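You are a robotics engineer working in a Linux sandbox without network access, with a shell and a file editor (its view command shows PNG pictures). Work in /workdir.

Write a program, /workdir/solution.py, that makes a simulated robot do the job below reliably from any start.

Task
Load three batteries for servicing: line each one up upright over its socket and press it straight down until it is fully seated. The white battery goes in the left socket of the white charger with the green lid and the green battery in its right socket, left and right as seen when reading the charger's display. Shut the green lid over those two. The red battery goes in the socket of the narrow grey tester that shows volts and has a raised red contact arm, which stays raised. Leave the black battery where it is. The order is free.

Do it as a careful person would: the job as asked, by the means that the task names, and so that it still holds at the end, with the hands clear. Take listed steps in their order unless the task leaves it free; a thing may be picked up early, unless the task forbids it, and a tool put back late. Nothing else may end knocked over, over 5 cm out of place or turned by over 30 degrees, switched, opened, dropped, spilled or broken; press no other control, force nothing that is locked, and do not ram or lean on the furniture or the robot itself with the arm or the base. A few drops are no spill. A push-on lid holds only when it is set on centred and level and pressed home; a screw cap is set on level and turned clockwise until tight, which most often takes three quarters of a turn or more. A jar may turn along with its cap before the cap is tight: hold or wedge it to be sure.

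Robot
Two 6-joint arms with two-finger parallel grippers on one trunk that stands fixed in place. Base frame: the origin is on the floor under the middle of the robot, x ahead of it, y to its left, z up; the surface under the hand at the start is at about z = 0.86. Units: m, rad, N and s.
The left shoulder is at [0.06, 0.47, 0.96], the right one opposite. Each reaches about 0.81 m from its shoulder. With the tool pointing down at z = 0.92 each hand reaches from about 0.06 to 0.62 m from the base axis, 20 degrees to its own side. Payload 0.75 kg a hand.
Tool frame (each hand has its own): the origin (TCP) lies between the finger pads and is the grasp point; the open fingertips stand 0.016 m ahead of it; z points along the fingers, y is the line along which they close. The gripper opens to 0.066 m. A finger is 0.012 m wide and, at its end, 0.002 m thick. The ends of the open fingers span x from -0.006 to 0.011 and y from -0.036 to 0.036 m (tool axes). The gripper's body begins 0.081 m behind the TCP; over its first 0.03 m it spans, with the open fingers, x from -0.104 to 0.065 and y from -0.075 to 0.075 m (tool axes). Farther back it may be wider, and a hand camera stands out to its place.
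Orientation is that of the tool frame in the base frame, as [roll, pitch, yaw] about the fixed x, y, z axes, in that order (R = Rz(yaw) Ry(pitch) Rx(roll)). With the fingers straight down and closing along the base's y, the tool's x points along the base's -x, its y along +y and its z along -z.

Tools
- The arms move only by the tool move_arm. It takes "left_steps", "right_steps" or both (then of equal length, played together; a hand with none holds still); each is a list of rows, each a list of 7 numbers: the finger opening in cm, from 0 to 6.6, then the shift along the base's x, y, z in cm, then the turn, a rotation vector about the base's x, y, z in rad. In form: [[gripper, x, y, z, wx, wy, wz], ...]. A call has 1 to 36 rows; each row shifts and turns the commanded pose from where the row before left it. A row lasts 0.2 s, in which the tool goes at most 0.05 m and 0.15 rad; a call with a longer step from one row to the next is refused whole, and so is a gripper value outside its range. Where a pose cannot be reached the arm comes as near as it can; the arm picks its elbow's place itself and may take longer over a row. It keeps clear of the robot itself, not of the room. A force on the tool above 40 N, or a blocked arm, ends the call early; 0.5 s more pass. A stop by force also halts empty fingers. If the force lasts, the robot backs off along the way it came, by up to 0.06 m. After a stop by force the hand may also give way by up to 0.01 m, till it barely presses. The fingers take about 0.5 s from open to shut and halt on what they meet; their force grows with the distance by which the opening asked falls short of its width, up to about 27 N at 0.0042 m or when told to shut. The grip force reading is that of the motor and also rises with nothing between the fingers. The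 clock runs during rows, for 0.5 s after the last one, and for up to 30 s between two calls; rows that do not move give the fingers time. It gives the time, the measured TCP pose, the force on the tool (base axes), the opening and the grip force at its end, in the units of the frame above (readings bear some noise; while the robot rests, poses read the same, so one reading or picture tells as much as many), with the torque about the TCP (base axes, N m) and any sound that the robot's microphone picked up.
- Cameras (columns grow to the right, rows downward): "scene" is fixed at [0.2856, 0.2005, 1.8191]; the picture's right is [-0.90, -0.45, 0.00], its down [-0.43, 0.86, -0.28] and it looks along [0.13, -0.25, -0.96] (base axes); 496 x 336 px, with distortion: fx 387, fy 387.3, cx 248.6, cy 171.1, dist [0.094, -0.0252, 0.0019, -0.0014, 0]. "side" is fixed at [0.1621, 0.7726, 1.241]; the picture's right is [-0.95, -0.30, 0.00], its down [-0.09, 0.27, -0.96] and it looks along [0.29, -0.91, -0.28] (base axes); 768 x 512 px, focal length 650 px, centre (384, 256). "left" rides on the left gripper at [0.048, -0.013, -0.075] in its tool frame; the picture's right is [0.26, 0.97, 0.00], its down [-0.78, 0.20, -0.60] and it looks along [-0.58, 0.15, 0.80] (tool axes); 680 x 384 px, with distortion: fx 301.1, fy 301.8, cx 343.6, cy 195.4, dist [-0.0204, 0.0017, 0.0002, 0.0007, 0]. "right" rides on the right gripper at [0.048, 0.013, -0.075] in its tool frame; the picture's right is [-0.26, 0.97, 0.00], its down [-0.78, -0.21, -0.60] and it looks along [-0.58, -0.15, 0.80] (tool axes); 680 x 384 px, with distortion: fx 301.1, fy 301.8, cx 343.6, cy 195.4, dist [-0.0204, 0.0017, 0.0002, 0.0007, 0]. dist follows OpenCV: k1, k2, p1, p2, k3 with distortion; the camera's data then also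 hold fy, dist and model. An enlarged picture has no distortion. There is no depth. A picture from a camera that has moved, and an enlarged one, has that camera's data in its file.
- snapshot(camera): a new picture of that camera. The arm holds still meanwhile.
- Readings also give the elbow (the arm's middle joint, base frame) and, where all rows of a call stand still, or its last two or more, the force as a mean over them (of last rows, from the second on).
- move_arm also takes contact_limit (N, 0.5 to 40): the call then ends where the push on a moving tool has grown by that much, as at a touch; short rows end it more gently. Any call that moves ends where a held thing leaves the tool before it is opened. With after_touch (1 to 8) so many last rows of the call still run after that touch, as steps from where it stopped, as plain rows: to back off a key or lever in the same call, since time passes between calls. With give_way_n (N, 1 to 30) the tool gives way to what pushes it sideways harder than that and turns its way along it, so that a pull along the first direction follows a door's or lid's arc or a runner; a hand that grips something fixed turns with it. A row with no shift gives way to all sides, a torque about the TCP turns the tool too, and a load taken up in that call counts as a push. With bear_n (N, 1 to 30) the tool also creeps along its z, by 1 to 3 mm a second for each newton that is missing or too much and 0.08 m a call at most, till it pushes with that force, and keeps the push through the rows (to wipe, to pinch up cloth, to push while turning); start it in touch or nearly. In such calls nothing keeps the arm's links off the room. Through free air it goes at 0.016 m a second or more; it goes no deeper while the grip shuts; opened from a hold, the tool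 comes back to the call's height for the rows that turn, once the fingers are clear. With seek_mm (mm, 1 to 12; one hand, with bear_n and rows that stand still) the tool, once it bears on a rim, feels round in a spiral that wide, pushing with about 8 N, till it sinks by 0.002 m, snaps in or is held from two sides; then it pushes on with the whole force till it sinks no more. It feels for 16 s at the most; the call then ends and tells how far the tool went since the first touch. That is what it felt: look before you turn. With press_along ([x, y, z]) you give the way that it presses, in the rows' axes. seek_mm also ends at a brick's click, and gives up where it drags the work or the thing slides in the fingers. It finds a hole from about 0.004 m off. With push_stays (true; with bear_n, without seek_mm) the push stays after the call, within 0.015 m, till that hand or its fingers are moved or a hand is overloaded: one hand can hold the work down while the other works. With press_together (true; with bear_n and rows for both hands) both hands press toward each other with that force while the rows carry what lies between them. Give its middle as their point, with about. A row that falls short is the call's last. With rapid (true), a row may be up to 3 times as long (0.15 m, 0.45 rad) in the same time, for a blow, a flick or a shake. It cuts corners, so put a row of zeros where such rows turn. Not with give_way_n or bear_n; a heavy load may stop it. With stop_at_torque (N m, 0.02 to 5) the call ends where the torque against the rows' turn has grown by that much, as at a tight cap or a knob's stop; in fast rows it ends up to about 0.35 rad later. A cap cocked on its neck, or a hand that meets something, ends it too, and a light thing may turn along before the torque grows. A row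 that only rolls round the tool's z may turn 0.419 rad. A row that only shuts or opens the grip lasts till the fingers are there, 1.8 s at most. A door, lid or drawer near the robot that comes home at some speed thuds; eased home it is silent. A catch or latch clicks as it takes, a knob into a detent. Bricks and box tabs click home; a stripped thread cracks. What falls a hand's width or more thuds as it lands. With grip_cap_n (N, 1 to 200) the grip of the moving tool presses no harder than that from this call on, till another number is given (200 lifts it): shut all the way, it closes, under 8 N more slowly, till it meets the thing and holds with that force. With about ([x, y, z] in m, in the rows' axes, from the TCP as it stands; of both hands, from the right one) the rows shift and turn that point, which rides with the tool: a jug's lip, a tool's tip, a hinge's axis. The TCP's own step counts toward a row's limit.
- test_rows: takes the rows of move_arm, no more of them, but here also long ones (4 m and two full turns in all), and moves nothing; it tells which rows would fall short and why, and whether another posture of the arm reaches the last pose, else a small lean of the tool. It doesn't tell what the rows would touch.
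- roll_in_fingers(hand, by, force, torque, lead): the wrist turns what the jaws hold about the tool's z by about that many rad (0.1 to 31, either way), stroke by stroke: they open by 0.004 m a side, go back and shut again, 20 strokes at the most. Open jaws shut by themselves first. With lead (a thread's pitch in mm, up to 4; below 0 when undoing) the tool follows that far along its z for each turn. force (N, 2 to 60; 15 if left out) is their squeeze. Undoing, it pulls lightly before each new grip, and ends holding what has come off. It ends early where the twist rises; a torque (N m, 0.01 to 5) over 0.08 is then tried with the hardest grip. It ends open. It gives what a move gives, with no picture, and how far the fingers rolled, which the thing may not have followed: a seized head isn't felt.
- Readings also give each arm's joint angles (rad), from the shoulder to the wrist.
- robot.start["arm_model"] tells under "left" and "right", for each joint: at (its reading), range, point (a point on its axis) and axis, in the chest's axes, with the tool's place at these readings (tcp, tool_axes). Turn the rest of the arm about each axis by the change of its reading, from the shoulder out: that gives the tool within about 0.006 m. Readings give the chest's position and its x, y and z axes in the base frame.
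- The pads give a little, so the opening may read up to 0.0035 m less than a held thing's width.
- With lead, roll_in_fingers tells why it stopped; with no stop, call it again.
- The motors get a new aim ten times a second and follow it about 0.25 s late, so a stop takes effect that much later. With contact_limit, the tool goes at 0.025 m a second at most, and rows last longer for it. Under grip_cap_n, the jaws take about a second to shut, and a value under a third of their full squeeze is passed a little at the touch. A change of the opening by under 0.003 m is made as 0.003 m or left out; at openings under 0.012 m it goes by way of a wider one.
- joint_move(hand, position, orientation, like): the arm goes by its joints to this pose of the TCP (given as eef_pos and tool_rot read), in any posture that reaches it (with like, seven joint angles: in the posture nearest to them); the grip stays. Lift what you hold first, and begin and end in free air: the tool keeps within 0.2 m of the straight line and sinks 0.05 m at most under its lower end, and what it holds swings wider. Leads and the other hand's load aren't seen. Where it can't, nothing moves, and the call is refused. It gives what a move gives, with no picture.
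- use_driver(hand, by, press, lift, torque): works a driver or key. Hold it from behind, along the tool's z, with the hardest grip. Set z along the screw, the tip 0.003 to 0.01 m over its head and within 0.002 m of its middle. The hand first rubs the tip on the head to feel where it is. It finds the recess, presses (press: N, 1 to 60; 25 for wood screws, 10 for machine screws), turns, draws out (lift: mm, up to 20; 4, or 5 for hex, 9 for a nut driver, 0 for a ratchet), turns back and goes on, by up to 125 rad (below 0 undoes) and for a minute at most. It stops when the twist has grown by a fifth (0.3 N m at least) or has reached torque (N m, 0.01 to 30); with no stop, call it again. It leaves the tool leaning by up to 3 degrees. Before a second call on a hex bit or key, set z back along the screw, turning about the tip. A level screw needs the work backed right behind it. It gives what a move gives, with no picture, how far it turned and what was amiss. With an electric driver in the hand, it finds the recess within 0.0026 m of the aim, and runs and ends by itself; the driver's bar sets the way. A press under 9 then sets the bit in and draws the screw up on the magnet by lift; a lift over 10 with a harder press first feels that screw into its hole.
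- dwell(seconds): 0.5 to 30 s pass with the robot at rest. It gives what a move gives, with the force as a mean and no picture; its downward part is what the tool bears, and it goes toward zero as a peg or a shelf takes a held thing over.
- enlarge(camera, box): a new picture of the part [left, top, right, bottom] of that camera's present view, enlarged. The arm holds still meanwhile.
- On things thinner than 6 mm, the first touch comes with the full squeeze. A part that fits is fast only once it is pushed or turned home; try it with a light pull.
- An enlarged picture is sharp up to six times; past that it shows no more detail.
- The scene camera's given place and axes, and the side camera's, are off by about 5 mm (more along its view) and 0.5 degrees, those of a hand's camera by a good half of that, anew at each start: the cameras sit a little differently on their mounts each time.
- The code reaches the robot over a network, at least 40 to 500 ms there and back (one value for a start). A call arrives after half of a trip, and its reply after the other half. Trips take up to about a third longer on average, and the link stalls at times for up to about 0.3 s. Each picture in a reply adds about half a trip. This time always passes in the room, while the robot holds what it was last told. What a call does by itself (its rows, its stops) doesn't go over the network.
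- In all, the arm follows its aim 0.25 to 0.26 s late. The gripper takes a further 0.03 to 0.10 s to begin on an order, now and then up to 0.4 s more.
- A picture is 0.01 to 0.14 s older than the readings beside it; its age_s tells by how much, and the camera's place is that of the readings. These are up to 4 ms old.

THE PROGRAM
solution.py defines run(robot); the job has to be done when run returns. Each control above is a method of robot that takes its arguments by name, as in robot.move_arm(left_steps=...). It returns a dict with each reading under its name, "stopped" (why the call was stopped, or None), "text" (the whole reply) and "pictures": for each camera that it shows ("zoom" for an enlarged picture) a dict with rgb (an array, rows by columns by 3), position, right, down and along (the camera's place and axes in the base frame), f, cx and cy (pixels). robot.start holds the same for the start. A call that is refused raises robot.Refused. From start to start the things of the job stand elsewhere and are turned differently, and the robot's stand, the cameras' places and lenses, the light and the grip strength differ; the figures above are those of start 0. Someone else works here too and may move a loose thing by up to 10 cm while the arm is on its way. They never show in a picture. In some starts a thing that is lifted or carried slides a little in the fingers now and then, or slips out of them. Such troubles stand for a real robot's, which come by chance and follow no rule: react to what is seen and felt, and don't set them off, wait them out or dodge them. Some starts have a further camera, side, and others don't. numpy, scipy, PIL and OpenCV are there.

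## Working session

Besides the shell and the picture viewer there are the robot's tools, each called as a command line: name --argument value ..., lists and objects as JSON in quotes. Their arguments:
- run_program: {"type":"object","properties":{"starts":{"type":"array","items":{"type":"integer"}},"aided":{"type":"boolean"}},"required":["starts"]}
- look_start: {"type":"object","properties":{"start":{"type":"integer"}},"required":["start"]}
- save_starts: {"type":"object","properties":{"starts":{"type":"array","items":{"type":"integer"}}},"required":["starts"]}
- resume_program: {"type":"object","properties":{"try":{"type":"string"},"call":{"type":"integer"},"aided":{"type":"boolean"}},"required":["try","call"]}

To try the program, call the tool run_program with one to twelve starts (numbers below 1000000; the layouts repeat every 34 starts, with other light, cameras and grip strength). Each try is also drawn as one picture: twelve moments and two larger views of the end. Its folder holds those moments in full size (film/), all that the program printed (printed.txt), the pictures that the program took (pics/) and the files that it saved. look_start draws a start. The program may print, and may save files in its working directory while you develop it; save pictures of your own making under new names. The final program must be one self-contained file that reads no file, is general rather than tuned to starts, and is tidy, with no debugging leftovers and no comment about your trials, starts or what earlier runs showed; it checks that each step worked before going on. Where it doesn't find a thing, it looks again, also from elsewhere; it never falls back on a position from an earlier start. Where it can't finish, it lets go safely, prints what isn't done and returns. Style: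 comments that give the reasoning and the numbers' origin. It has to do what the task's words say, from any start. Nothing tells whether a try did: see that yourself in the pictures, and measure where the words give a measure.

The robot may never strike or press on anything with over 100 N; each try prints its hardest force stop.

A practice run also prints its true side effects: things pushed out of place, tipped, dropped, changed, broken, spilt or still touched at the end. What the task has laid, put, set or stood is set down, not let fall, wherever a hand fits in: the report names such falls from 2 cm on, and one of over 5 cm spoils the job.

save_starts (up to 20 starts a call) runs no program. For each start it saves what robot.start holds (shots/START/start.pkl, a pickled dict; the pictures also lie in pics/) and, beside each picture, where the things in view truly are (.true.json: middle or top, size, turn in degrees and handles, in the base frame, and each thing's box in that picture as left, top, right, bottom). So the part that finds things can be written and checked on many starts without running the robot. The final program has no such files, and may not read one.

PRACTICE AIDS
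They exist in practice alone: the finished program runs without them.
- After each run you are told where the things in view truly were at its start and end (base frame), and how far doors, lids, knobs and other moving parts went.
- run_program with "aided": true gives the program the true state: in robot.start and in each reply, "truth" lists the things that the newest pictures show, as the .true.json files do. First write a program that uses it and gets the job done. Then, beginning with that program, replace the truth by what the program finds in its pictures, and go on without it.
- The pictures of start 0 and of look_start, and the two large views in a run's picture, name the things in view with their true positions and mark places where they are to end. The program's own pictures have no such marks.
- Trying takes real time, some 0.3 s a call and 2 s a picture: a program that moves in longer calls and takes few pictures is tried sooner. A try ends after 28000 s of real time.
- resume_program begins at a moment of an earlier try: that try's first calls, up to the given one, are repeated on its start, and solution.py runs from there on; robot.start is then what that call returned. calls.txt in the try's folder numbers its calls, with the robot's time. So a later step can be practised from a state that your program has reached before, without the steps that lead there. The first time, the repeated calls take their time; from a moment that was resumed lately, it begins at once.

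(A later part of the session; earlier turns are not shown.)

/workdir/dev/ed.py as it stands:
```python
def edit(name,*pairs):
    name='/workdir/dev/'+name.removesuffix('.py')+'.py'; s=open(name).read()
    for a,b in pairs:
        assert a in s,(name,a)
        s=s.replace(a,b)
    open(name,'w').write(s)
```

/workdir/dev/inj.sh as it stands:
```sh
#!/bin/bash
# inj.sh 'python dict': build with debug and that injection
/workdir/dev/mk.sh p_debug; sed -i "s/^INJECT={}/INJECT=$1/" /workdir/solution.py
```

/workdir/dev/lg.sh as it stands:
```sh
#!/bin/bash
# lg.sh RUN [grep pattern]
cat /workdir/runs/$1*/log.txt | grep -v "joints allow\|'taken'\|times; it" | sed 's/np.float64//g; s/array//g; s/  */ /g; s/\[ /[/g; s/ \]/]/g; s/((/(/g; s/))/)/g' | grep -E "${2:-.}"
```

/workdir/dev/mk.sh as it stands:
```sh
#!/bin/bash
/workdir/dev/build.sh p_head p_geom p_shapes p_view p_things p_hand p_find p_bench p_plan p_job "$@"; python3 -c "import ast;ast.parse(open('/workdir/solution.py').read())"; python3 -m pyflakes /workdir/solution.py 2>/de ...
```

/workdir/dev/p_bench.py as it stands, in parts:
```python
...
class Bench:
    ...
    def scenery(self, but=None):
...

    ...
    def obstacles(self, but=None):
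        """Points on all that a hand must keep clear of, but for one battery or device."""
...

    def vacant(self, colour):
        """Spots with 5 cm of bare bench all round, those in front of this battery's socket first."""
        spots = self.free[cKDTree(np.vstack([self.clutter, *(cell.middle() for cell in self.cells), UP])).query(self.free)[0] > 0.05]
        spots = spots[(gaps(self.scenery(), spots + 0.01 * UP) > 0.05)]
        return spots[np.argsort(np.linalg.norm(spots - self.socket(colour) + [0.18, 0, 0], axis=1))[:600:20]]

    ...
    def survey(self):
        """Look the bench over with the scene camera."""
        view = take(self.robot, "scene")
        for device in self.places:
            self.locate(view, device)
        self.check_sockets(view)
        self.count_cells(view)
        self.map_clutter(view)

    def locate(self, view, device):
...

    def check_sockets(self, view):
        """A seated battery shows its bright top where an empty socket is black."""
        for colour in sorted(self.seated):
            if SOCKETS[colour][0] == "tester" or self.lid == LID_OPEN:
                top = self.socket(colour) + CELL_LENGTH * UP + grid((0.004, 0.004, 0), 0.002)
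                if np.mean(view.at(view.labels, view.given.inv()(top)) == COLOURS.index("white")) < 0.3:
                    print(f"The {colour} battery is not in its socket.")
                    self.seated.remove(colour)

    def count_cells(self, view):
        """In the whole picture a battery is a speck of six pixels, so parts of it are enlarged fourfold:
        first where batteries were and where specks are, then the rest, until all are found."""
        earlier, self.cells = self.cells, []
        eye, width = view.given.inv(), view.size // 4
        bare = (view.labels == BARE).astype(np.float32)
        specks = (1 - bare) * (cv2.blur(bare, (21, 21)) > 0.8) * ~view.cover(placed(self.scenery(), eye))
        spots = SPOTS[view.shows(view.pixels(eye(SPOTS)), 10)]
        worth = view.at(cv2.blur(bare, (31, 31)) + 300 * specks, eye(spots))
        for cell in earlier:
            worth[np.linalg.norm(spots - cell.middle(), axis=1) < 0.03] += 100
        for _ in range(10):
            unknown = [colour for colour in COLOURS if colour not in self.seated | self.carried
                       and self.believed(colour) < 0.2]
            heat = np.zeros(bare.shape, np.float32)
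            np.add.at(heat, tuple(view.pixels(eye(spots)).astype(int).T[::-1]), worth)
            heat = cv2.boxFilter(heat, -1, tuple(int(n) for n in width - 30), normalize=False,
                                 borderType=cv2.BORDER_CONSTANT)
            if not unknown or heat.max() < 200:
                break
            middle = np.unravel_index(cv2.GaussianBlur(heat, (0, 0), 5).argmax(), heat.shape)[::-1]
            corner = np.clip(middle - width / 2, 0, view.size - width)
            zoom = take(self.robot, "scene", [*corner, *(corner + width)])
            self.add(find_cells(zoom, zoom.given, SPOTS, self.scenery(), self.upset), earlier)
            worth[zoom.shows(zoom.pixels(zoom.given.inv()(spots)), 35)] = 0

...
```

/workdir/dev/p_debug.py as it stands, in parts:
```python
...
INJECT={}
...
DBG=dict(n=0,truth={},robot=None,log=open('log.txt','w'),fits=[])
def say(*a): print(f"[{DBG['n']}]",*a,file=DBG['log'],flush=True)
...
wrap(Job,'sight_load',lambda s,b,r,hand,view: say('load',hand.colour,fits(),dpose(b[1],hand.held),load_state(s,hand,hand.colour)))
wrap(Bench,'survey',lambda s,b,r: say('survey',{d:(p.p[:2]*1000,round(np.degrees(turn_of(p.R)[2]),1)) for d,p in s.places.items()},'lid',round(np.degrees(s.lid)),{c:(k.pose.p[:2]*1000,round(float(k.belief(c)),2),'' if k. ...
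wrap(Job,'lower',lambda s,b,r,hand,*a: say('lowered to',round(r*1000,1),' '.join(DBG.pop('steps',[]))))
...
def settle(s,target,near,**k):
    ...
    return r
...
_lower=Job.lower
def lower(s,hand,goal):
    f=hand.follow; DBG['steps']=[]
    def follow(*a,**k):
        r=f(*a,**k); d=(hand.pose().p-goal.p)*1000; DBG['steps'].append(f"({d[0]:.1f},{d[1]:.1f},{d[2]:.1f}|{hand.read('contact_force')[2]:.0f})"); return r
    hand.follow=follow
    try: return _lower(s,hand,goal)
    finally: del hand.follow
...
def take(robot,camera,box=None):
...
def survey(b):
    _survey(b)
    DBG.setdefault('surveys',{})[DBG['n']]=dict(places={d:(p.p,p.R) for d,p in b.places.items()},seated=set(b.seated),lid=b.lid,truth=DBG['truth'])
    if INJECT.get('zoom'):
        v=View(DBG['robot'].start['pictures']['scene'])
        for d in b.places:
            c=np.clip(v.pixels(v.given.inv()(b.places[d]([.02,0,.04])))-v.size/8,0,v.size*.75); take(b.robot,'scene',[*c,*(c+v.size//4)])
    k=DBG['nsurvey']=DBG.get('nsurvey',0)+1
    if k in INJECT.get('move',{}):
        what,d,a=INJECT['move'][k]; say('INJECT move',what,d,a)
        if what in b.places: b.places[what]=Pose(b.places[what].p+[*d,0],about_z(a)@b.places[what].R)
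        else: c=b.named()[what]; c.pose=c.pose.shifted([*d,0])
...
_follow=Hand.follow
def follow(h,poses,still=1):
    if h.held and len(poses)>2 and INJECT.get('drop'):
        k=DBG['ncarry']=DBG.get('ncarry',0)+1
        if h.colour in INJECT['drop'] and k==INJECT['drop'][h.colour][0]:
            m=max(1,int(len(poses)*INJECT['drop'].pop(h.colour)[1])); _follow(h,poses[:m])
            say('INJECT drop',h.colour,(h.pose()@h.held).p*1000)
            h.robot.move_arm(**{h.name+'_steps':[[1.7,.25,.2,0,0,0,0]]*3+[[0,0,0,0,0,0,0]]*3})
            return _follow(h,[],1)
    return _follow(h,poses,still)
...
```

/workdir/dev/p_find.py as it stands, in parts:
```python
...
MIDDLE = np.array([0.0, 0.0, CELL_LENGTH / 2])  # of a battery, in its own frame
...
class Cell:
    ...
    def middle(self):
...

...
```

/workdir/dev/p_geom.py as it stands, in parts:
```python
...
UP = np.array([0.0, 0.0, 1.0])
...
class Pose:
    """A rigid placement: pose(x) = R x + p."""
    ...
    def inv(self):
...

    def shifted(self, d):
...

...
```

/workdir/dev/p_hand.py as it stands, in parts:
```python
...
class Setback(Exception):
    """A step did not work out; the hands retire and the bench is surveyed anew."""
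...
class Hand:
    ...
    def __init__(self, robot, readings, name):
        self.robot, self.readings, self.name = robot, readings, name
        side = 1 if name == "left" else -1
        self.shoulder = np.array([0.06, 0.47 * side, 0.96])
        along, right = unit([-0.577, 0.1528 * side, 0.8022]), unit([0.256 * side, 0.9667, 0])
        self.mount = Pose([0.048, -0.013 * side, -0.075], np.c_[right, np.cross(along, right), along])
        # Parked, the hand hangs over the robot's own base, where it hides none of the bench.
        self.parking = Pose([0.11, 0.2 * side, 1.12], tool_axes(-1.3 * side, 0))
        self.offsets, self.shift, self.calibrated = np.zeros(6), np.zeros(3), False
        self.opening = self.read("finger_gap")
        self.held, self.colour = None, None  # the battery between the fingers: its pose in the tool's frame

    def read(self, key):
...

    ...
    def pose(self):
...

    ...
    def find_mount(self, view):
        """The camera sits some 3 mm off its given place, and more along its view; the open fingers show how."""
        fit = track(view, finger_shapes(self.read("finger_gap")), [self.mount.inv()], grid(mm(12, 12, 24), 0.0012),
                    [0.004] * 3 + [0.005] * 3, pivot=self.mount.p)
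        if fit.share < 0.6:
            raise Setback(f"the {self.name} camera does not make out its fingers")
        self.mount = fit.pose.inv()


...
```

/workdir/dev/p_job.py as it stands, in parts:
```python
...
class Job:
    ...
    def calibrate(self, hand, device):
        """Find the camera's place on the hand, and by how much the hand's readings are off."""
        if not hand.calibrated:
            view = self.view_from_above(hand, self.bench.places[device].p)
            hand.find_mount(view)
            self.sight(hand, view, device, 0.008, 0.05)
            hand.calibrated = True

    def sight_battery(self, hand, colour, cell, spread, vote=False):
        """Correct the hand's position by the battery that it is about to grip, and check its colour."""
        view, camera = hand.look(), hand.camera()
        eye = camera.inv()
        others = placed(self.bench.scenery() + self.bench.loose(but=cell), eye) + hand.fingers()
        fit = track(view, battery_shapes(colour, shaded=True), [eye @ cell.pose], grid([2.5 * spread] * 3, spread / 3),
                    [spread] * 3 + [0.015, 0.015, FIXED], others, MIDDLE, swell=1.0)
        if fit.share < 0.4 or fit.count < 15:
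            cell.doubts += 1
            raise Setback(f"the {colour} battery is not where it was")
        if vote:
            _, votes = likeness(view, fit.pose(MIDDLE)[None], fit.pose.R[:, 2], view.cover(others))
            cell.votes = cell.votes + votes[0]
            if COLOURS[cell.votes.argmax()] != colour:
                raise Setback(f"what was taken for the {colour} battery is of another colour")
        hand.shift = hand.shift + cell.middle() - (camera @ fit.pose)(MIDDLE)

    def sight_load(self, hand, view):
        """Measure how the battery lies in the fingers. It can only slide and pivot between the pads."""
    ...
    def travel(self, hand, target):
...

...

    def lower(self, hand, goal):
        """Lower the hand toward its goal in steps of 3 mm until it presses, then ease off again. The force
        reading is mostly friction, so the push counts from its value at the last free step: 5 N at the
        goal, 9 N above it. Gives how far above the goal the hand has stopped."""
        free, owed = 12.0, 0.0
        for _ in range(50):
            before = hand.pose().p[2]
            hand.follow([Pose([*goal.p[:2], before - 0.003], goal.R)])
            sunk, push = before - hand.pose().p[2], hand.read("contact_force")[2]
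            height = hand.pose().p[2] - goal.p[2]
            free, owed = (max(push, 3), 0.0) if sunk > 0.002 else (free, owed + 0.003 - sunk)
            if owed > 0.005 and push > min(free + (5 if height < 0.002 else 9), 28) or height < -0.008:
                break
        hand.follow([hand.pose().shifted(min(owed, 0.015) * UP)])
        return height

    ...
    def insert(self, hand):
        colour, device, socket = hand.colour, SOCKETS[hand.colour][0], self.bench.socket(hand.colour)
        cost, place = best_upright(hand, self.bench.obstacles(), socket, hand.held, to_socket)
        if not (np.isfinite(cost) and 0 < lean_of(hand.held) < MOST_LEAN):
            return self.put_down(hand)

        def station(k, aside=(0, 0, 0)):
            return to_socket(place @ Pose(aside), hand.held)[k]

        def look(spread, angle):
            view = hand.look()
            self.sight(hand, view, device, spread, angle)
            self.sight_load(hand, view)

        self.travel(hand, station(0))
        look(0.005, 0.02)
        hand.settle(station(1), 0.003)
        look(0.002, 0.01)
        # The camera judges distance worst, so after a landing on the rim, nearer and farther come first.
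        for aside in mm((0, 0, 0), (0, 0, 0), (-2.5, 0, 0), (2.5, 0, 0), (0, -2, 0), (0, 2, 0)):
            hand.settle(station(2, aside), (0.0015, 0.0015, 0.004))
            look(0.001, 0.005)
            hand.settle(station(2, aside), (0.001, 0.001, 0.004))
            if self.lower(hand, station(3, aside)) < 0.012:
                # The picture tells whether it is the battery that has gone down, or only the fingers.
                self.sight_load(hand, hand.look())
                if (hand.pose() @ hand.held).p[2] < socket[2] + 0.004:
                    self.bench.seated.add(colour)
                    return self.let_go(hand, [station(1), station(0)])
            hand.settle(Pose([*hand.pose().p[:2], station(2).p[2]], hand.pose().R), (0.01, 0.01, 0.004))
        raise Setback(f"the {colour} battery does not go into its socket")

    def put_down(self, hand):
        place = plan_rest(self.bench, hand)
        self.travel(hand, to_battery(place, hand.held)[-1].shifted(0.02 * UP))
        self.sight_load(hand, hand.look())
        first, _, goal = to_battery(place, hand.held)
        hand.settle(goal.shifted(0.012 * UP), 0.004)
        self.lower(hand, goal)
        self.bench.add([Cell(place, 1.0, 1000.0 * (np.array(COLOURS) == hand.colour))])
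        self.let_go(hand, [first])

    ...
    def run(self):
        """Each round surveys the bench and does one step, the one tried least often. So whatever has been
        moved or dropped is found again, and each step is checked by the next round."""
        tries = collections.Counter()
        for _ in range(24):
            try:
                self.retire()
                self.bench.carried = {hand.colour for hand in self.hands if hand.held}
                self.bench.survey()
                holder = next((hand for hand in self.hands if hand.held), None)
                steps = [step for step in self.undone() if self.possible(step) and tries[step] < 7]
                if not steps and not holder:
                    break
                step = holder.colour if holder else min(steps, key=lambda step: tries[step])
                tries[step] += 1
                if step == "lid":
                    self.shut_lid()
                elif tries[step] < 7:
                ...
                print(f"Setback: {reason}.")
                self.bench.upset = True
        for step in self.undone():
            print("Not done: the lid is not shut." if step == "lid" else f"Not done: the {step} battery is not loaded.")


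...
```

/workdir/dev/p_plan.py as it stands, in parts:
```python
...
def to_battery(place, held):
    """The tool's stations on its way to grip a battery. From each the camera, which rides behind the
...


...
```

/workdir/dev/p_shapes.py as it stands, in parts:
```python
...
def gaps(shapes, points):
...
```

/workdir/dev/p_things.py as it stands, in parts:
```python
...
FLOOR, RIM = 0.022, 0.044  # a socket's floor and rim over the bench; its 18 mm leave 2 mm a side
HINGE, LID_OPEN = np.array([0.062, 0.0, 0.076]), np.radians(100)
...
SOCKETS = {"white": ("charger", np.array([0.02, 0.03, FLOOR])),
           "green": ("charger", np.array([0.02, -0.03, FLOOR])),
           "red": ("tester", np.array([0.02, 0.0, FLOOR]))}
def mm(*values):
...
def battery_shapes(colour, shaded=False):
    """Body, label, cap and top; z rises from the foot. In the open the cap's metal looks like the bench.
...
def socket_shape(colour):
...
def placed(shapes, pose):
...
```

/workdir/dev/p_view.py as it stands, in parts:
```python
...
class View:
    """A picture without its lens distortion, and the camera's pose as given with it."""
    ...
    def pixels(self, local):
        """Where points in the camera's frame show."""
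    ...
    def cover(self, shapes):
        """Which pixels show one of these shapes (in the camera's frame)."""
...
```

```bash
cd /workdir; python3 - <<'E'
import sys; sys.path.insert(0,'dev')
from ed import edit
s=open('dev/p_bench.py').read()
a=s.index('    def check_sockets'); b=s.index('    def count_cells')
s=s[:a]+'''    def enlarge(self, view, pixel):
        """The part of the scene camera's view round this pixel, enlarged fourfold."""
        width = view.size // 4
        corner = np.clip(pixel - width / 2, 0, view.size - width)
        return take(self.robot, "scene", [*corner, *(corner + width)])

    def check_sockets(self, view, device):
        """A socket is black inside and out. The cap of a battery in it shows over twice as bright."""
        place = view.given.inv() @ self.places[device]
        zoom = self.enlarge(view, view.pixels(place([0.02, 0, RIM])))
        place, light = zoom.given.inv() @ self.places[device], zoom.rgb.max(2)
        for colour, (owner, floor) in SOCKETS.items():
            if owner == device:
                socket = zoom.cover([socket_shape(colour).placed(place)])
                battery = placed(battery_shapes(colour), place @ Pose(floor))
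                cap, rim = socket & zoom.cover(battery[2:]), socket & ~zoom.cover(battery)
                filled = light[cap].mean() > 1.6 * np.median(light[rim])
                self.seated = self.seated | {colour} if filled else self.seated - {colour}

'''+s[b:]
open('dev/p_bench.py','w').write(s)
edit('p_bench',('''            self.locate(view, device)
        self.check_sockets(view)
''','''            self.locate(view, device)
            if device == "tester" or self.lid == LID_OPEN:
                self.check_sockets(view, device)
'''),
('''            middle = np.unravel_index(cv2.GaussianBlur(heat, (0, 0), 5).argmax(), heat.shape)[::-1]
            corner = np.clip(middle - width / 2, 0, view.size - width)
            zoom = take(self.robot, "scene", [*corner, *(corner + width)])
''','''            middle = np.unravel_index(cv2.GaussianBlur(heat, (0, 0), 5).argmax(), heat.shape)
            zoom = self.enlarge(view, np.array(middle[::-1]))
'''),
('''        spots = self.free[cKDTree(np.vstack([self.clutter, *(cell.middle() for cell in self.cells), UP])).query(self.free)[0] > 0.05]
        spots = spots[(gaps(self.scenery(), spots + 0.01 * UP) > 0.05)]
''','''        spots = self.free[self.obstacles().query(self.free)[0] > 0.05]
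'''))
edit('p_hand',('self.offsets, self.shift, self.calibrated = np.zeros(6), np.zeros(3), False',
'''self.offsets, self.shift = np.zeros(6), np.zeros(3)
        self.mount_found = self.calibrated = False'''),
('''        self.mount = fit.pose.inv()
''','''        self.mount, self.mount_found = fit.pose.inv(), True
'''))
edit('p_job',('''            hand.find_mount(view)
''','''            if not hand.mount_found:
                hand.find_mount(view)
'''),
('''        if fit.share < 0.4 or fit.count < 15:
            cell.doubts += 1
            raise Setback(f"the {colour} battery is not where it was")
''','''        gap = cell.middle() - (camera @ fit.pose)(MIDDLE) if fit.count else None
        # A calibrated hand is good to 8 mm. Beyond that the battery is taken to have been moved, unless
        # the scene camera has since shown that it has not.
        if fit.share < 0.4 or fit.count < 15 or np.linalg.norm(gap) > 0.012 and not cell.doubts:
            cell.doubts += 1
            raise Setback(f"the {colour} battery is not where it was")
'''),
('''        hand.shift = hand.shift + cell.middle() - (camera @ fit.pose)(MIDDLE)
''','''        hand.shift = hand.shift + gap
'''),
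(''' if fit.count else None''',''),
('''    def lower(self, hand, goal):
''','''    def lower(self, hand, goal, beyond):
'''),
('''        goal, 9 N above it. Gives how far above the goal the hand has stopped."""''',
'''        goal, 9 N above it. Gives how far above the goal the hand has stopped; it goes `beyond` it at most."""'''),
('or height < -0.008:','or height < -beyond:'),
('station(3, aside)) < 0.012','station(3, aside), 0.008) < 0.012'),
('''        self.travel(hand, to_battery(place, hand.held)[-1].shifted(0.02 * UP))
        self.sight_load(hand, hand.look())
        first, _, goal = to_battery(place, hand.held)
        hand.settle(goal.shifted(0.012 * UP), 0.004)
        self.lower(hand, goal)
''','''        self.travel(hand, to_battery(place, hand.held)[-1].shifted(0.03 * UP))
        self.sight_load(hand, hand.look())
        first, _, goal = to_battery(place, hand.held)
        # With no landmark in sight the height is good to a centimetre only, so the bench is felt for.
        hand.settle(goal.shifted(0.02 * UP), 0.004)
        self.lower(hand, goal, 0.02)
'''),
('''            return self.put_down(hand)

''','''            return self.put_down(hand)
        self.calibrate(hand, device)

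'''),
('''                self.bench.upset = True
''','''                self.bench.upset = True
                for hand in self.hands:
                    hand.calibrated = False
'''))
edit('p_debug',('def lower(s,hand,goal):','def lower(s,hand,goal,b):'),('return _lower(s,hand,goal)','return _lower(s,hand,goal,b)'),
('''    if INJECT.get('zoom'):
        v=View(DBG['robot'].start['pictures']['scene'])
        for d in b.places:
            c=np.clip(v.pixels(v.given.inv()(b.places[d]([.02,0,.04])))-v.size/8,0,v.size*.75); take(b.robot,'scene',[*c,*(c+v.size//4)])
''',''),
('''    if h.held and len(poses)>2 and INJECT.get('drop'):
        k=DBG['ncarry']=DBG.get('ncarry',0)+1
        if h.colour in INJECT['drop'] and k==INJECT['drop'][h.colour][0]:
            m=max(1,int(len(poses)*INJECT['drop'].pop(h.colour)[1])); _follow(h,poses[:m])
            say('INJECT drop',h.colour,(h.pose()@h.held).p*1000)
            h.robot.move_arm(**{h.name+'_steps':[[1.7,.25,.2,0,0,0,0]]*3+[[0,0,0,0,0,0,0]]*3})
''','''    if h.held and len(poses)>1 and h.colour in INJECT.get('drop',{}):
        k=DBG['ncarry']=DBG.get('ncarry',0)+1
        when=INJECT['drop'][h.colour][0]
        if k==when or when=='across' and np.linalg.norm((poses[-1].p-h.pose().p)[:2])>.04:
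            m=max(1,int(len(poses)*INJECT['drop'].pop(h.colour)[1])); _follow(h,poses[:m],0)
            say('INJECT drop',h.colour,(h.pose()@h.held).p*1000)
            h.robot.move_arm(**{h.name+'_steps':[[1.7,.5,.3,.5,0,0,0]]*3+[[0,0,0,0,0,0,0]]*3})
'''),
('''{c:(k.pose.p[:2]*1000''','''sorted(s.seated),{c:(k.pose.p[:2]*1000'''))
E
sed -i 's/^\(\s*\)filled = light/\1filled = light/' dev/p_bench.py
dev/inj.sh "dict(drop=dict(white=('across',.5),green=('across',.8),red=('across',.3)))"
```

```text
(no output)
```

run_program --starts '[39,109,214,425]' --aided true

```text
start 39: the program ran to its end; ended at 733 s after 562 calls; force stops 6, the hardest at 44 N; side effects: none; picture: runs/018_start39/film.png
truly, at the start (base frame, m): rechargeable battery middle [0.457, 0.023, 0.885], turned -178.0 degrees; battery charger first well top [0.57, 0.03, 0.882], turned -90.0 degrees; rechargeable battery middle [0.378, -0.053, 0.885], turned 53.0 degrees; battery charger second well top [0.57, -0.03, 0.882], turned -90.0 degrees; battery charger lid middle [0.619, 0.0, 0.97], turned to 100.2 degrees (shut 0.0, open 105.0); alkaline battery middle [0.5, 0.254, 0.885], turned -140.0 degrees; battery tester well top [0.47, 0.17, 0.882], turned -90.0 degrees; alkaline battery middle [0.34, -0.02, 0.885], turned 90.0 degrees; battery tester contact lid middle [0.518, 0.17, 0.97], turned to 100.1 degrees (shut 0.0, open 105.0); battery tester test button middle [0.432, 0.142, 0.885], slid to -0.0 (shut 0.0, open 0.003); light bulb middle [0.408, -0.24, 0.917], turned 90.0 degrees; battery tester middle [0.45, 0.17, 0.898], turned -90.0 degrees; light bulb middle [0.408, -0.335, 0.917], turned 90.0 degrees; drive eraser start button middle [0.653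, 0.23, 1.003], slid to -0.0 (shut 0.0, open 0.003); bulb stand middle [0.408, -0.335, 0.871], turned -90.0 degrees; battery charger middle [0.55, 0.0, 0.896], turned -90.0 degrees
truly, at the end (base frame, m): rechargeable battery middle [0.572, 0.029, 0.907], turned 161.0 degrees; battery charger first well top [0.57, 0.03, 0.882], turned -90.0 degrees; rechargeable battery middle [0.333, 0.057, 0.885], turned -158.0 degrees; battery charger second well top [0.57, -0.03, 0.882], turned -90.0 degrees; battery charger lid middle [0.619, 0.0, 0.97], turned to 100.5 degrees (shut 0.0, open 105.0); alkaline battery middle [0.454, 0.244, 0.867], turned -64.0 degrees; battery tester well top [0.476, 0.162, 0.885], turned -93.0 degrees; battery tester middle [0.456, 0.164, 0.901], turned -93.0 degrees; battery tester test button middle [0.436, 0.136, 0.891], slid to -0.0 (shut 0.0, open 0.003); battery tester contact lid middle [0.525, 0.168, 0.973], turned to 102.5 degrees (shut 0.0, open 105.0); drive eraser drawer middle [0.65, 0.28, 0.888], slid to 0.0 (shut 0.0, open 0.17); drive eraser start button middle [0.653, 0.23, 1.003], slid to -0.0 (shut 0.0, open 0.003); hard drive middle [0.378, 0.485, 0.873], turned -90.0 degrees; battery charger middle [0.55, 0.0, 0.896], turned -90.0 degrees; drive eraser middle [0.693, 0.28, 0.93], turned -90.0 degrees; alkaline battery middle [0.34, -0.02, 0.885], turned 90.0 degrees
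truly, parts that move: battery charger lid turns from 0 (shut) to 105 (open) degrees: 100.2 at the start, 100.2 to 100.5 on the way, 100.5 at the end; battery tester contact lid turns from 0 (shut) to 105 (open) degrees: 100.1 at the start, 100.1 to 102.5 on the way, 102.5 at the end; battery tester test button slides from 0 (shut) to 3 (open) mm: -0 at the start, -0 to -0 on the way, -0 at the end; drive eraser start button slides from 0 (shut) to 3 (open) mm: -0 at the start, -0 to -0 on the way, -0 at the end; drive eraser drawer slides from 0 (shut) to 170 (open) mm: 0 at the start, 0 to 0 on the way, 0 at the end; bulb tester test button slides from 0 (shut) to 3 (open) mm: -0 at the start, -0 to -0 on the way, -0 at the end
Setback: the battery has slipped out of the left hand.
Setback: the battery has slipped out of the right hand.
Setback: the battery has slipped out of the left hand.
Setback: the right arm was stopped: stopped in row 16 (right hand): the force on the tool passed its limit at 40 N (the readings are from after the stop); the commanded pose is now the measured one.
Setback: the right arm was stopped: stopped in row 3 (right hand): the force on the tool passed its limit at 40 N (the readings are from after the stop); the commanded pose is now the measured one.
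Setback: the right arm was stopped: stopped in row 3 (right hand): the force on the tool passed its limit at 40 N (the readings are from after the stop); the commanded pose is now the measured one.
Setback: the right arm was stopped: stopped in row 5 (right hand): the force on the tool passed its limit at 40 N (the readings are from after the stop); the commanded pose is now the measured one.
Setback: the right arm was stopped: stopped in row 15 (right hand): the arm was blocked; the commanded pose is now the measured one.
Setback: row 1 steps farther than a row can; nothing moved.
Setback: row 1 steps farther than a row can; nothing moved.
Setback: row 1 steps farther than a row can; nothing moved.
Setback: row 1 steps farther than a row can; nothing moved.
Setback: row 1 steps farther than a row can; nothing moved.
Setback: row 1 steps farther than a row can; nothing moved.
Setback: row 1 steps farther than a row can; nothing moved.
Setback: row 1 steps farther than a row can; nothing moved.
Setback: row 1 steps farther than a row can; nothing moved.
Setback: row 1 steps farther than a row can; nothing moved.
Setback: row 1 steps farther than a row can; nothing moved.
Setback: row 1 steps farther than a row can; nothing moved.
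Setback: the right arm was stopped: stopped in row 3 (right hand): the force on the tool passed its limit at 40 N (the readings are from after the stop); the commanded pose is now the measured one.
Setback: the left arm was stopped: stopped in row 3 (left hand): the force on the tool passed its limit at 44 N (the readings are from after the stop); the commanded pose is now the measured one.
Not done: the green battery is not loaded.
Not done: the red battery is not loaded.
Not done: the lid is not shut.

start 109: the program ran to its end; ended at 711 s after 423 calls; force stops 0; side effects: none; picture: runs/018_start109/film.png
truly, at the start (base frame, m): rechargeable battery middle [0.439, -0.029, 0.885], turned 90.0 degrees; battery charger first well top [0.57, -0.02, 0.882], turned -90.0 degrees; rechargeable battery middle [0.464, -0.237, 0.885], turned 96.0 degrees; battery charger second well top [0.57, -0.08, 0.882], turned -90.0 degrees; battery charger lid middle [0.619, -0.05, 0.97], turned to 100.2 degrees (shut 0.0, open 105.0); alkaline battery middle [0.432, 0.217, 0.885], turned -142.0 degrees; battery tester well top [0.47, 0.12, 0.882], turned -90.0 degrees; light bulb middle [0.408, -0.29, 0.917], turned 90.0 degrees; alkaline battery middle [0.34, -0.07, 0.885], turned 90.0 degrees; battery tester test button middle [0.432, 0.092, 0.885], slid to -0.0 (shut 0.0, open 0.003); battery tester contact lid middle [0.518, 0.12, 0.97], turned to 100.1 degrees (shut 0.0, open 105.0); battery tester middle [0.45, 0.12, 0.898], turned -90.0 degrees; light bulb middle [0.408, -0.385, 0.917], turned 90.0 degrees; bulb stand middle [0.408, -0.385, 0.871], turned -90.0 degrees; battery charger middle [0.55, -0.05, 0.896], turned -90.0 degrees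; light bulb middle [0.408, -0.48, 0.917], turned 90.0 degrees
truly, at the end (base frame, m): rechargeable battery middle [0.569, -0.021, 0.907], turned 7.0 degrees; battery charger first well top [0.57, -0.021, 0.882], turned -90.0 degrees; rechargeable battery middle [0.568, -0.083, 0.907], turned 11.0 degrees; battery charger second well top [0.57, -0.081, 0.882], turned -90.0 degrees; battery charger lid middle [0.578, -0.051, 0.937], turned to 0.4 degrees (shut 0.0, open 105.0); alkaline battery middle [0.47, 0.118, 0.907], turned -66.0 degrees; battery tester well top [0.47, 0.12, 0.882], turned -90.0 degrees; alkaline battery middle [0.34, -0.07, 0.885], turned 90.0 degrees; light bulb middle [0.408, -0.29, 0.917], turned 90.0 degrees; light bulb middle [0.408, -0.385, 0.917], turned 90.0 degrees; battery tester test button middle [0.432, 0.092, 0.885], slid to -0.0 (shut 0.0, open 0.003); battery tester middle [0.45, 0.12, 0.898], turned -90.0 degrees; hard drive middle [0.378, 0.435, 0.873], turned -90.0 degrees; battery tester contact lid middle [0.518, 0.12, 0.97], turned to 100.2 degrees (shut 0.0, open 105.0)
truly, parts that move: battery charger lid turns from 0 (shut) to 105 (open) degrees: 100.2 at the start, 0.4 to 105 on the way, 0.4 at the end; battery tester test button slides from 0 (shut) to 3 (open) mm: -0 at the start, -0 to -0 on the way, -0 at the end; battery tester contact lid turns from 0 (shut) to 105 (open) degrees: 100.1 at the start, 100.1 to 100.2 on the way, 100.2 at the end; bulb tester test button slides from 0 (shut) to 3 (open) mm: -0 at the start, -0 to -0 on the way, -0 at the end; drive eraser start button slides from 0 (shut) to 3 (open) mm: -0 at the start, -0 to -0 on the way, -0 at the end; drive eraser drawer slides from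 0 (shut) to 170 (open) mm: 0 at the start, 0 to 0 on the way, 0 at the end
Setback: the battery has slipped out of the right hand.
Setback: the battery has slipped out of the right hand.
Setback: the battery has slipped out of the left hand.

start 214: the program ran to its end; ended at 639 s after 434 calls; force stops 0; side effects: none; picture: runs/018_start214/film.png
truly, at the start (base frame, m): rechargeable battery middle [0.358, -0.021, 0.885], turned 37.0 degrees; battery charger first well top [0.57, -0.02, 0.882], turned -90.0 degrees; rechargeable battery middle [0.411, -0.22, 0.885], turned 21.0 degrees; battery charger second well top [0.57, -0.08, 0.882], turned -90.0 degrees; battery charger lid middle [0.619, -0.05, 0.97], turned to 100.2 degrees (shut 0.0, open 105.0); alkaline battery middle [0.361, 0.249, 0.885], turned 6.0 degrees; battery tester well top [0.47, 0.12, 0.882], turned -90.0 degrees; alkaline battery middle [0.34, -0.07, 0.885], turned 90.0 degrees; battery tester test button middle [0.432, 0.092, 0.885], slid to -0.0 (shut 0.0, open 0.003); battery tester contact lid middle [0.518, 0.12, 0.97], turned to 100.1 degrees (shut 0.0, open 105.0); battery tester middle [0.45, 0.12, 0.898], turned -90.0 degrees; light bulb middle [0.408, -0.29, 0.917], turned 90.0 degrees; light bulb middle [0.408, -0.385, 0.917], turned 90.0 degrees; hard drive middle [0.378, 0.435, 0.873], turned -90.0 degrees; bulb stand middle [0.408, -0.385, 0.871], turned -90.0 degrees; drive eraser start button middle [0.653, 0.18, 1.003], slid to -0.0 (shut 0.0, open 0.003)
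truly, at the end (base frame, m): rechargeable battery middle [0.568, -0.022, 0.907], turned -93.0 degrees; battery charger first well top [0.57, -0.02, 0.882], turned -90.0 degrees; rechargeable battery middle [0.567, -0.082, 0.907], turned -49.0 degrees; battery charger second well top [0.569, -0.08, 0.882], turned -90.0 degrees; battery charger lid middle [0.577, -0.05, 0.937], turned to 0.4 degrees (shut 0.0, open 105.0); alkaline battery middle [0.469, 0.121, 0.907], turned 26.0 degrees; battery tester well top [0.47, 0.12, 0.882], turned -90.0 degrees; alkaline battery middle [0.34, -0.07, 0.885], turned 90.0 degrees; light bulb middle [0.408, -0.29, 0.917], turned 90.0 degrees; light bulb middle [0.408, -0.385, 0.917], turned 90.0 degrees; battery tester test button middle [0.432, 0.092, 0.885], slid to -0.0 (shut 0.0, open 0.003); bulb stand middle [0.408, -0.385, 0.871], turned -90.0 degrees; battery tester middle [0.45, 0.12, 0.898], turned -90.0 degrees; battery tester contact lid middle [0.518, 0.12, 0.97], turned to 100.6 degrees (shut 0.0, open 105.0)
truly, parts that move: battery charger lid turns from 0 (shut) to 105 (open) degrees: 100.2 at the start, 0.4 to 102.5 on the way, 0.4 at the end; battery tester test button slides from 0 (shut) to 3 (open) mm: -0 at the start, -0 to -0 on the way, -0 at the end; battery tester contact lid turns from 0 (shut) to 105 (open) degrees: 100.1 at the start, 100.1 to 100.6 on the way, 100.6 at the end; drive eraser start button slides from 0 (shut) to 3 (open) mm: -0 at the start, -0 to -0 on the way, -0 at the end; drive eraser drawer slides from 0 (shut) to 170 (open) mm: 0 at the start, 0 to 0 on the way, 0 at the end; bulb tester test button slides from 0 (shut) to 3 (open) mm: -0 at the start, -0 to -0 on the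 way, -0 at the end
Setback: the battery has slipped out of the right hand.
Setback: the battery has slipped out of the right hand.
Setback: the battery has slipped out of the left hand.
Setback: row 1 steps farther than a row can; nothing moved.

start 425: the program ran to its end; ended at 745 s after 458 calls; force stops 3, the hardest at 40 N; side effects: none; picture: runs/018_start425/film.png
truly, at the start (base frame, m): rechargeable battery middle [0.417, -0.024, 0.885], turned 153.0 degrees; battery charger first well top [0.57, -0.07, 0.882], turned -90.0 degrees; rechargeable battery middle [0.378, -0.143, 0.885], turned -94.0 degrees; battery charger second well top [0.57, -0.13, 0.882], turned -90.0 degrees; battery charger lid middle [0.619, -0.1, 0.97], turned to 100.2 degrees (shut 0.0, open 105.0); alkaline battery middle [0.422, 0.227, 0.885], turned -32.0 degrees; battery tester well top [0.47, 0.07, 0.882], turned -90.0 degrees; alkaline battery middle [0.34, -0.12, 0.885], turned 90.0 degrees; light bulb middle [0.408, -0.34, 0.917], turned 90.0 degrees; battery tester contact lid middle [0.518, 0.07, 0.97], turned to 100.1 degrees (shut 0.0, open 105.0); battery tester test button middle [0.432, 0.042, 0.885], slid to -0.0 (shut 0.0, open 0.003); battery tester middle [0.45, 0.07, 0.898], turned -90.0 degrees; light bulb middle [0.408, -0.435, 0.917], turned 90.0 degrees; battery charger middle [0.55, -0.1, 0.896], turned -90.0 degrees; bulb stand middle [0.408, -0.435, 0.871], turned -90.0 degrees; hard drive middle [0.378, 0.385, 0.873], turned -90.0 degrees
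truly, at the end (base frame, m): rechargeable battery middle [0.465, 0.015, 0.867], turned -89.0 degrees; battery charger first well top [0.57, -0.07, 0.882], turned -90.0 degrees; rechargeable battery middle [0.57, -0.13, 0.907], turned 60.0 degrees; battery charger second well top [0.57, -0.13, 0.882], turned -90.0 degrees; battery charger lid middle [0.619, -0.1, 0.97], turned to 100.5 degrees (shut 0.0, open 105.0); alkaline battery middle [0.502, 0.083, 0.907], turned -54.0 degrees; battery tester well top [0.502, 0.082, 0.882], turned -108.0 degrees; alkaline battery middle [0.34, -0.12, 0.885], turned 90.0 degrees; light bulb middle [0.408, -0.34, 0.917], turned 90.0 degrees; hard drive middle [0.378, 0.385, 0.873], turned -90.0 degrees; light bulb middle [0.408, -0.435, 0.917], turned 90.0 degrees; battery tester test button middle [0.457, 0.068, 0.885], slid to -0.0 (shut 0.0, open 0.003)
truly, parts that move: battery charger lid turns from 0 (shut) to 105 (open) degrees: 100.2 at the start, 100.2 to 100.5 on the way, 100.5 at the end; battery tester contact lid turns from 0 (shut) to 105 (open) degrees: 100.1 at the start, 100.1 to 105 on the way, 105 at the end; battery tester test button slides from 0 (shut) to 3 (open) mm: -0 at the start, -0 to -0 on the way, -0 at the end; bulb tester test button slides from 0 (shut) to 3 (open) mm: -0 at the start, -0 to -0 on the way, -0 at the end; drive eraser start button slides from 0 (shut) to 3 (open) mm: -0 at the start, -0 to -0 on the way, -0 at the end; drive eraser drawer slides from 0 (shut) to 170 (open) mm: 0 at the start, 0 to 0 on the way, 0 at the end
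Setback: the battery has slipped out of the right hand.
Setback: the battery has slipped out of the right hand.
Setback: the battery has slipped out of the left hand.
Setback: the fingers missed the white battery.
Setback: the fingers missed the white battery.
Setback: the fingers missed the red battery.
Setback: the left arm was stopped: stopped in row 2 (left hand): the force on the tool passed its limit at 40 N (the readings are from after the stop); the commanded pose is now the measured one.
Setback: the left arm was stopped: stopped in row 3 (left hand): the force on the tool passed its limit at 40 N (the readings are from after the stop); the commanded pose is now the measured one.
Setback: the left arm was stopped: stopped in row 3 (left hand): the force on the tool passed its limit at 40 N (the readings are from after the stop); the commanded pose is now the measured one.
Not done: the white battery is not loaded.
Not done: the lid is not shut.
```

```bash
cd /workdir; cat > dev/sv.sh <<'E'
#!/bin/bash
/workdir/dev/lg.sh $1 "${2:-survey|plan|rest|INJECT|SETBACK|lowered|!!}" | sed "s/'charger': /C/; s/'tester': /T/; s/[{}'()]//g; s/, ,/,/g" | sed -E 's/(lowered to [-0-9.]+).*/\1/; s/the force on the tool passed.*/FORCE/' | cut -c1-${3:-240}
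E
chmod +x dev/sv.sh; dev/sv.sh 018_start39 | head -60
```

```text
[7] survey C[546.9, -0.1], -0.7, T[448.7, 170.3], -0.2 lid 100 [] white: [454. , 23.3], 0.67, green: [374.3, -52.1], 0.76, red: [499.3, 254.3], 0.86, black: [336.6, -18.4], 0.72,  4
[7] plan white left lean 45 heading -9 
[24] INJECT drop white [471.9 26.7 918.1]
[32] survey C[546.9, -0.1], -0.7, T[448.7, 170.3], -0.1 lid 100 [] white: [470.4, 26.6], 0.55, green: [374.3, -52.1], 0.78, red: [499.3, 254.4], 0.88, black: [336.6, -18.5], 0.74,  4
[32] plan green right lean 40 heading 63 
[47] INJECT drop green [479.2 -44.7 936.]
[55] survey C[546.9, -0.1], -0.7, T[448.7, 170.3], -0.1 lid 100 [] white: [470.4, 26.7], 0.55, green: [451.2, -47.7], 0.95, LYING, red: [499.3, 254.4], 0.89, black: [336.7, -18.5], 0.72,  4
[55] plan red left lean 15 heading -46 
[69] INJECT drop red [482.2 236.5 946.5]
[70] !! move_arm None heard: thud
[77] survey C[546.9, -0.1], -0.7, T[448.7, 170.3], -0.1 lid 100 [] white: [470.4, 26.6], 0.54, green: [451.2, -47.7], 0.96, LYING, red: [475.5, 255.1], 0.82, LYING, black: [336.6, -18.5], 0.73,  6
[77] plan white left lean 45 heading 3 
[120] lowered to 0.1
[134] survey C[546.9, -0.1], -0.7, T[448.7, 170.3], -0.2 lid 100 [white] green: [451.2, -47.6], 0.96, LYING, red: [475.5, 255.2], 0.83, LYING, black: [336.7, -18.5], 0.77,  5
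[134] plan green right lean 60 heading 177 LYING
[148] rest green [420. 60. 860.] axis [0. 0. 100.] hd -4
[150] !! move_arm None right hand out of reach, approached as far as the arm can: row 9 row 9: the arm is stretched; short by 0.003 m and 0.07 rad
[151] !! move_arm None right hand out of reach, approached as far as the arm can: row 4 row 4: the arm is stretched; short by 0.003 m and 0.035 rad
[152] !! move_arm None right hand out of reach, approached as far as the arm can: row 9 row 9: the arm is stretched; short by 0.003 m and 0.035 rad
[153] !! move_arm None right hand out of reach, approached as far as the arm can: row 3 row 3: the arm is stretched; short by 0.003 m and 0.035 rad
[154] !! move_arm stopped in row 16 right hand: FORCE
[155] !! move_arm None right hand out of reach, approached as far as the arm can: row 1 row 1: the arm is stretched; short by 0.007 m and 0.0 rad, stops so far: 1, the hardest at 40 N
[156] !! move_arm None right hand out of reach, approached as far as the arm can: row 1 row 1: the arm is stretched; short by 0.01 m and 0.0 rad, stops so far: 1, the hardest at 40 N
[157] !! move_arm None right hand out of reach, approached as far as the arm can: row 1 row 1: the arm is stretched; short by 0.008 m and 0.0 rad, stops so far: 1, the hardest at 40 N
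[158] !! move_arm None right hand out of reach, approached as far as the arm can: row 1 row 1: the arm is stretched; short by 0.009 m and 0.0 rad, stops so far: 1, the hardest at 40 N
[159] !! move_arm None right hand out of reach, approached as far as the arm can: row 1 row 1: the arm is stretched; short by 0.009 m and 0.0 rad, stops so far: 1, the hardest at 40 N
[160] !! move_arm None right hand out of reach, approached as far as the arm can: row 1 row 1: the arm is stretched; short by 0.012 m and 0.0 rad, stops so far: 1, the hardest at 40 N
[161] !! move_arm None right hand out of reach, approached as far as the arm can: row 1 row 1: the arm is stretched; short by 0.027 m and 0.017 rad, stops so far: 1, the hardest at 40 N
[174] survey C[547. , -0.3], -0.6, T[448.7, 170.2], -0.1 lid 100 [white] red: [475.4, 255.2], 0.83, LYING, black: [444.8, 240.3], 0.0, LYING 2
[174] rest green [330. -140. 860.] axis [0. 0. 100.] hd -9
[175] !! move_arm None right hand out of reach, approached as far as the arm can: row 1 row 1: the arm is stretched; short by 0.011 m and 0.0 rad, stops so far: 1, the hardest at 40 N
[176] !! move_arm None right hand out of reach, approached as far as the arm can: row 1 row 1: the arm is stretched; short by 0.011 m and 0.0 rad, stops so far: 1, the hardest at 40 N
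[177] !! move_arm None right hand out of reach, approached as far as the arm can: row 1 row 1: the arm is stretched; short by 0.013 m and 0.0 rad, stops so far: 1, the hardest at 40 N
[178] !! move_arm None right hand out of reach, approached as far as the arm can: row 1 row 1: the arm is stretched; short by 0.013 m and 0.0 rad, stops so far: 1, the hardest at 40 N
[179] !! move_arm None right hand out of reach, approached as far as the arm can: row 1 row 1: the arm is stretched; short by 0.012 m and 0.0 rad, stops so far: 1, the hardest at 40 N
[180] !! move_arm None right hand out of reach, approached as far as the arm can: row 1 row 1: the arm is stretched; short by 0.013 m and 0.0 rad, stops so far: 1, the hardest at 40 N
[181] !! move_arm stopped in row 3 right hand: FORCE
[182] !! move_arm None right hand out of reach, approached as far as the arm can: row 1 row 1: the arm is stretched; short by 0.023 m and 0.017 rad, stops so far: 2, the hardest at 40 N
[195] survey C[547. , -0.2], -0.6, T[448.7, 170.2], -0.1 lid 100 [white] red: [475.5, 255.2], 0.84, LYING, black: [445. , 240.3], 0.0, LYING 2
[195] rest green [530. -130. 860.] axis [0. 0. 100.] hd 96
[196] !! move_arm None right hand out of reach, approached as far as the arm can: row 1 row 1: the arm is stretched; short by 0.013 m and 0.0 rad, stops so far: 2, the hardest at 40 N
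[197] !! move_arm None right hand out of reach, approached as far as the arm can: row 1 row 1: the arm is stretched; short by 0.013 m and 0.0 rad, stops so far: 2, the hardest at 40 N
[198] !! move_arm None right hand out of reach, approached as far as the arm can: row 1 row 1: the arm is stretched; short by 0.01 m and 0.0 rad, stops so far: 2, the hardest at 40 N
[199] !! move_arm None right hand out of reach, approached as far as the arm can: row 1 row 1: the arm is stretched; short by 0.013 m and 0.017 rad, stops so far: 2, the hardest at 40 N
[200] !! move_arm None right hand out of reach, approached as far as the arm can: row 1 row 1: the arm is stretched; short by 0.011 m and 0.0 rad, stops so far: 2, the hardest at 40 N
[201] !! move_arm None right hand out of reach, approached as far as the arm can: row 1 row 1: the arm is stretched; short by 0.013 m and 0.0 rad, stops so far: 2, the hardest at 40 N
[202] !! move_arm stopped in row 3 right hand: FORCE
[203] !! move_arm None right hand out of reach, approached as far as the arm can: row 1 row 1: the arm is stretched; short by 0.026 m and 0.017 rad, stops so far: 3, the hardest at 40 N
[216] survey C[547. , -0.2], -0.7, T[448.6, 170.2], -0.2 lid 100 [white] red: [475.5, 255.1], 0.84, LYING, black: [445. , 240.4], 0.0, LYING 2
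[216] rest green [550. -130. 860.] axis [0. 0. 100.] hd 85
[217] !! move_arm None right hand out of reach, approached as far as the arm can: row 1 row 1: the arm is stretched; short by 0.01 m and 0.0 rad, stops so far: 3, the hardest at 40 N
[218] !! move_arm None right hand out of reach, approached as far as the arm can: row 1 row 1: the arm is stretched; short by 0.009 m and 0.0 rad, stops so far: 3, the hardest at 40 N
[219] !! move_arm None right hand out of reach, approached as far as the arm can: row 1 row 1: the arm is stretched; short by 0.014 m and 0.017 rad, stops so far: 3, the hardest at 40 N
[220] !! move_arm None right hand out of reach, approached as far as the arm can: row 1 row 1: the arm is stretched; short by 0.013 m and 0.017 rad, stops so far: 3, the hardest at 40 N
[221] !! move_arm None right hand out of reach, approached as far as the arm can: row 1 row 1: the arm is stretched; short by 0.012 m and 0.0 rad, stops so far: 3, the hardest at 40 N
[222] !! move_arm None right hand out of reach, approached as far as the arm can: row 1 row 1: the arm is stretched; short by 0.013 m and 0.0 rad, stops so far: 3, the hardest at 40 N
[223] !! move_arm stopped in row 5 right hand: FORCE
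[224] !! move_arm None right hand out of reach, approached as far as the arm can: row 1 row 1: the arm is stretched; short by 0.003 m and 0.0 rad, stops so far: 4, the hardest at 40 N
[237] survey C[547. , -0.1], -0.6, T[448.6, 170.3], -0.3 lid 100 [white] red: [475.5, 255.2], 0.84, LYING, black: [445. , 240.5], 0.0, LYING 2
[237] rest green [560. -140. 860.] axis [0. 0. 100.] hd 84
```

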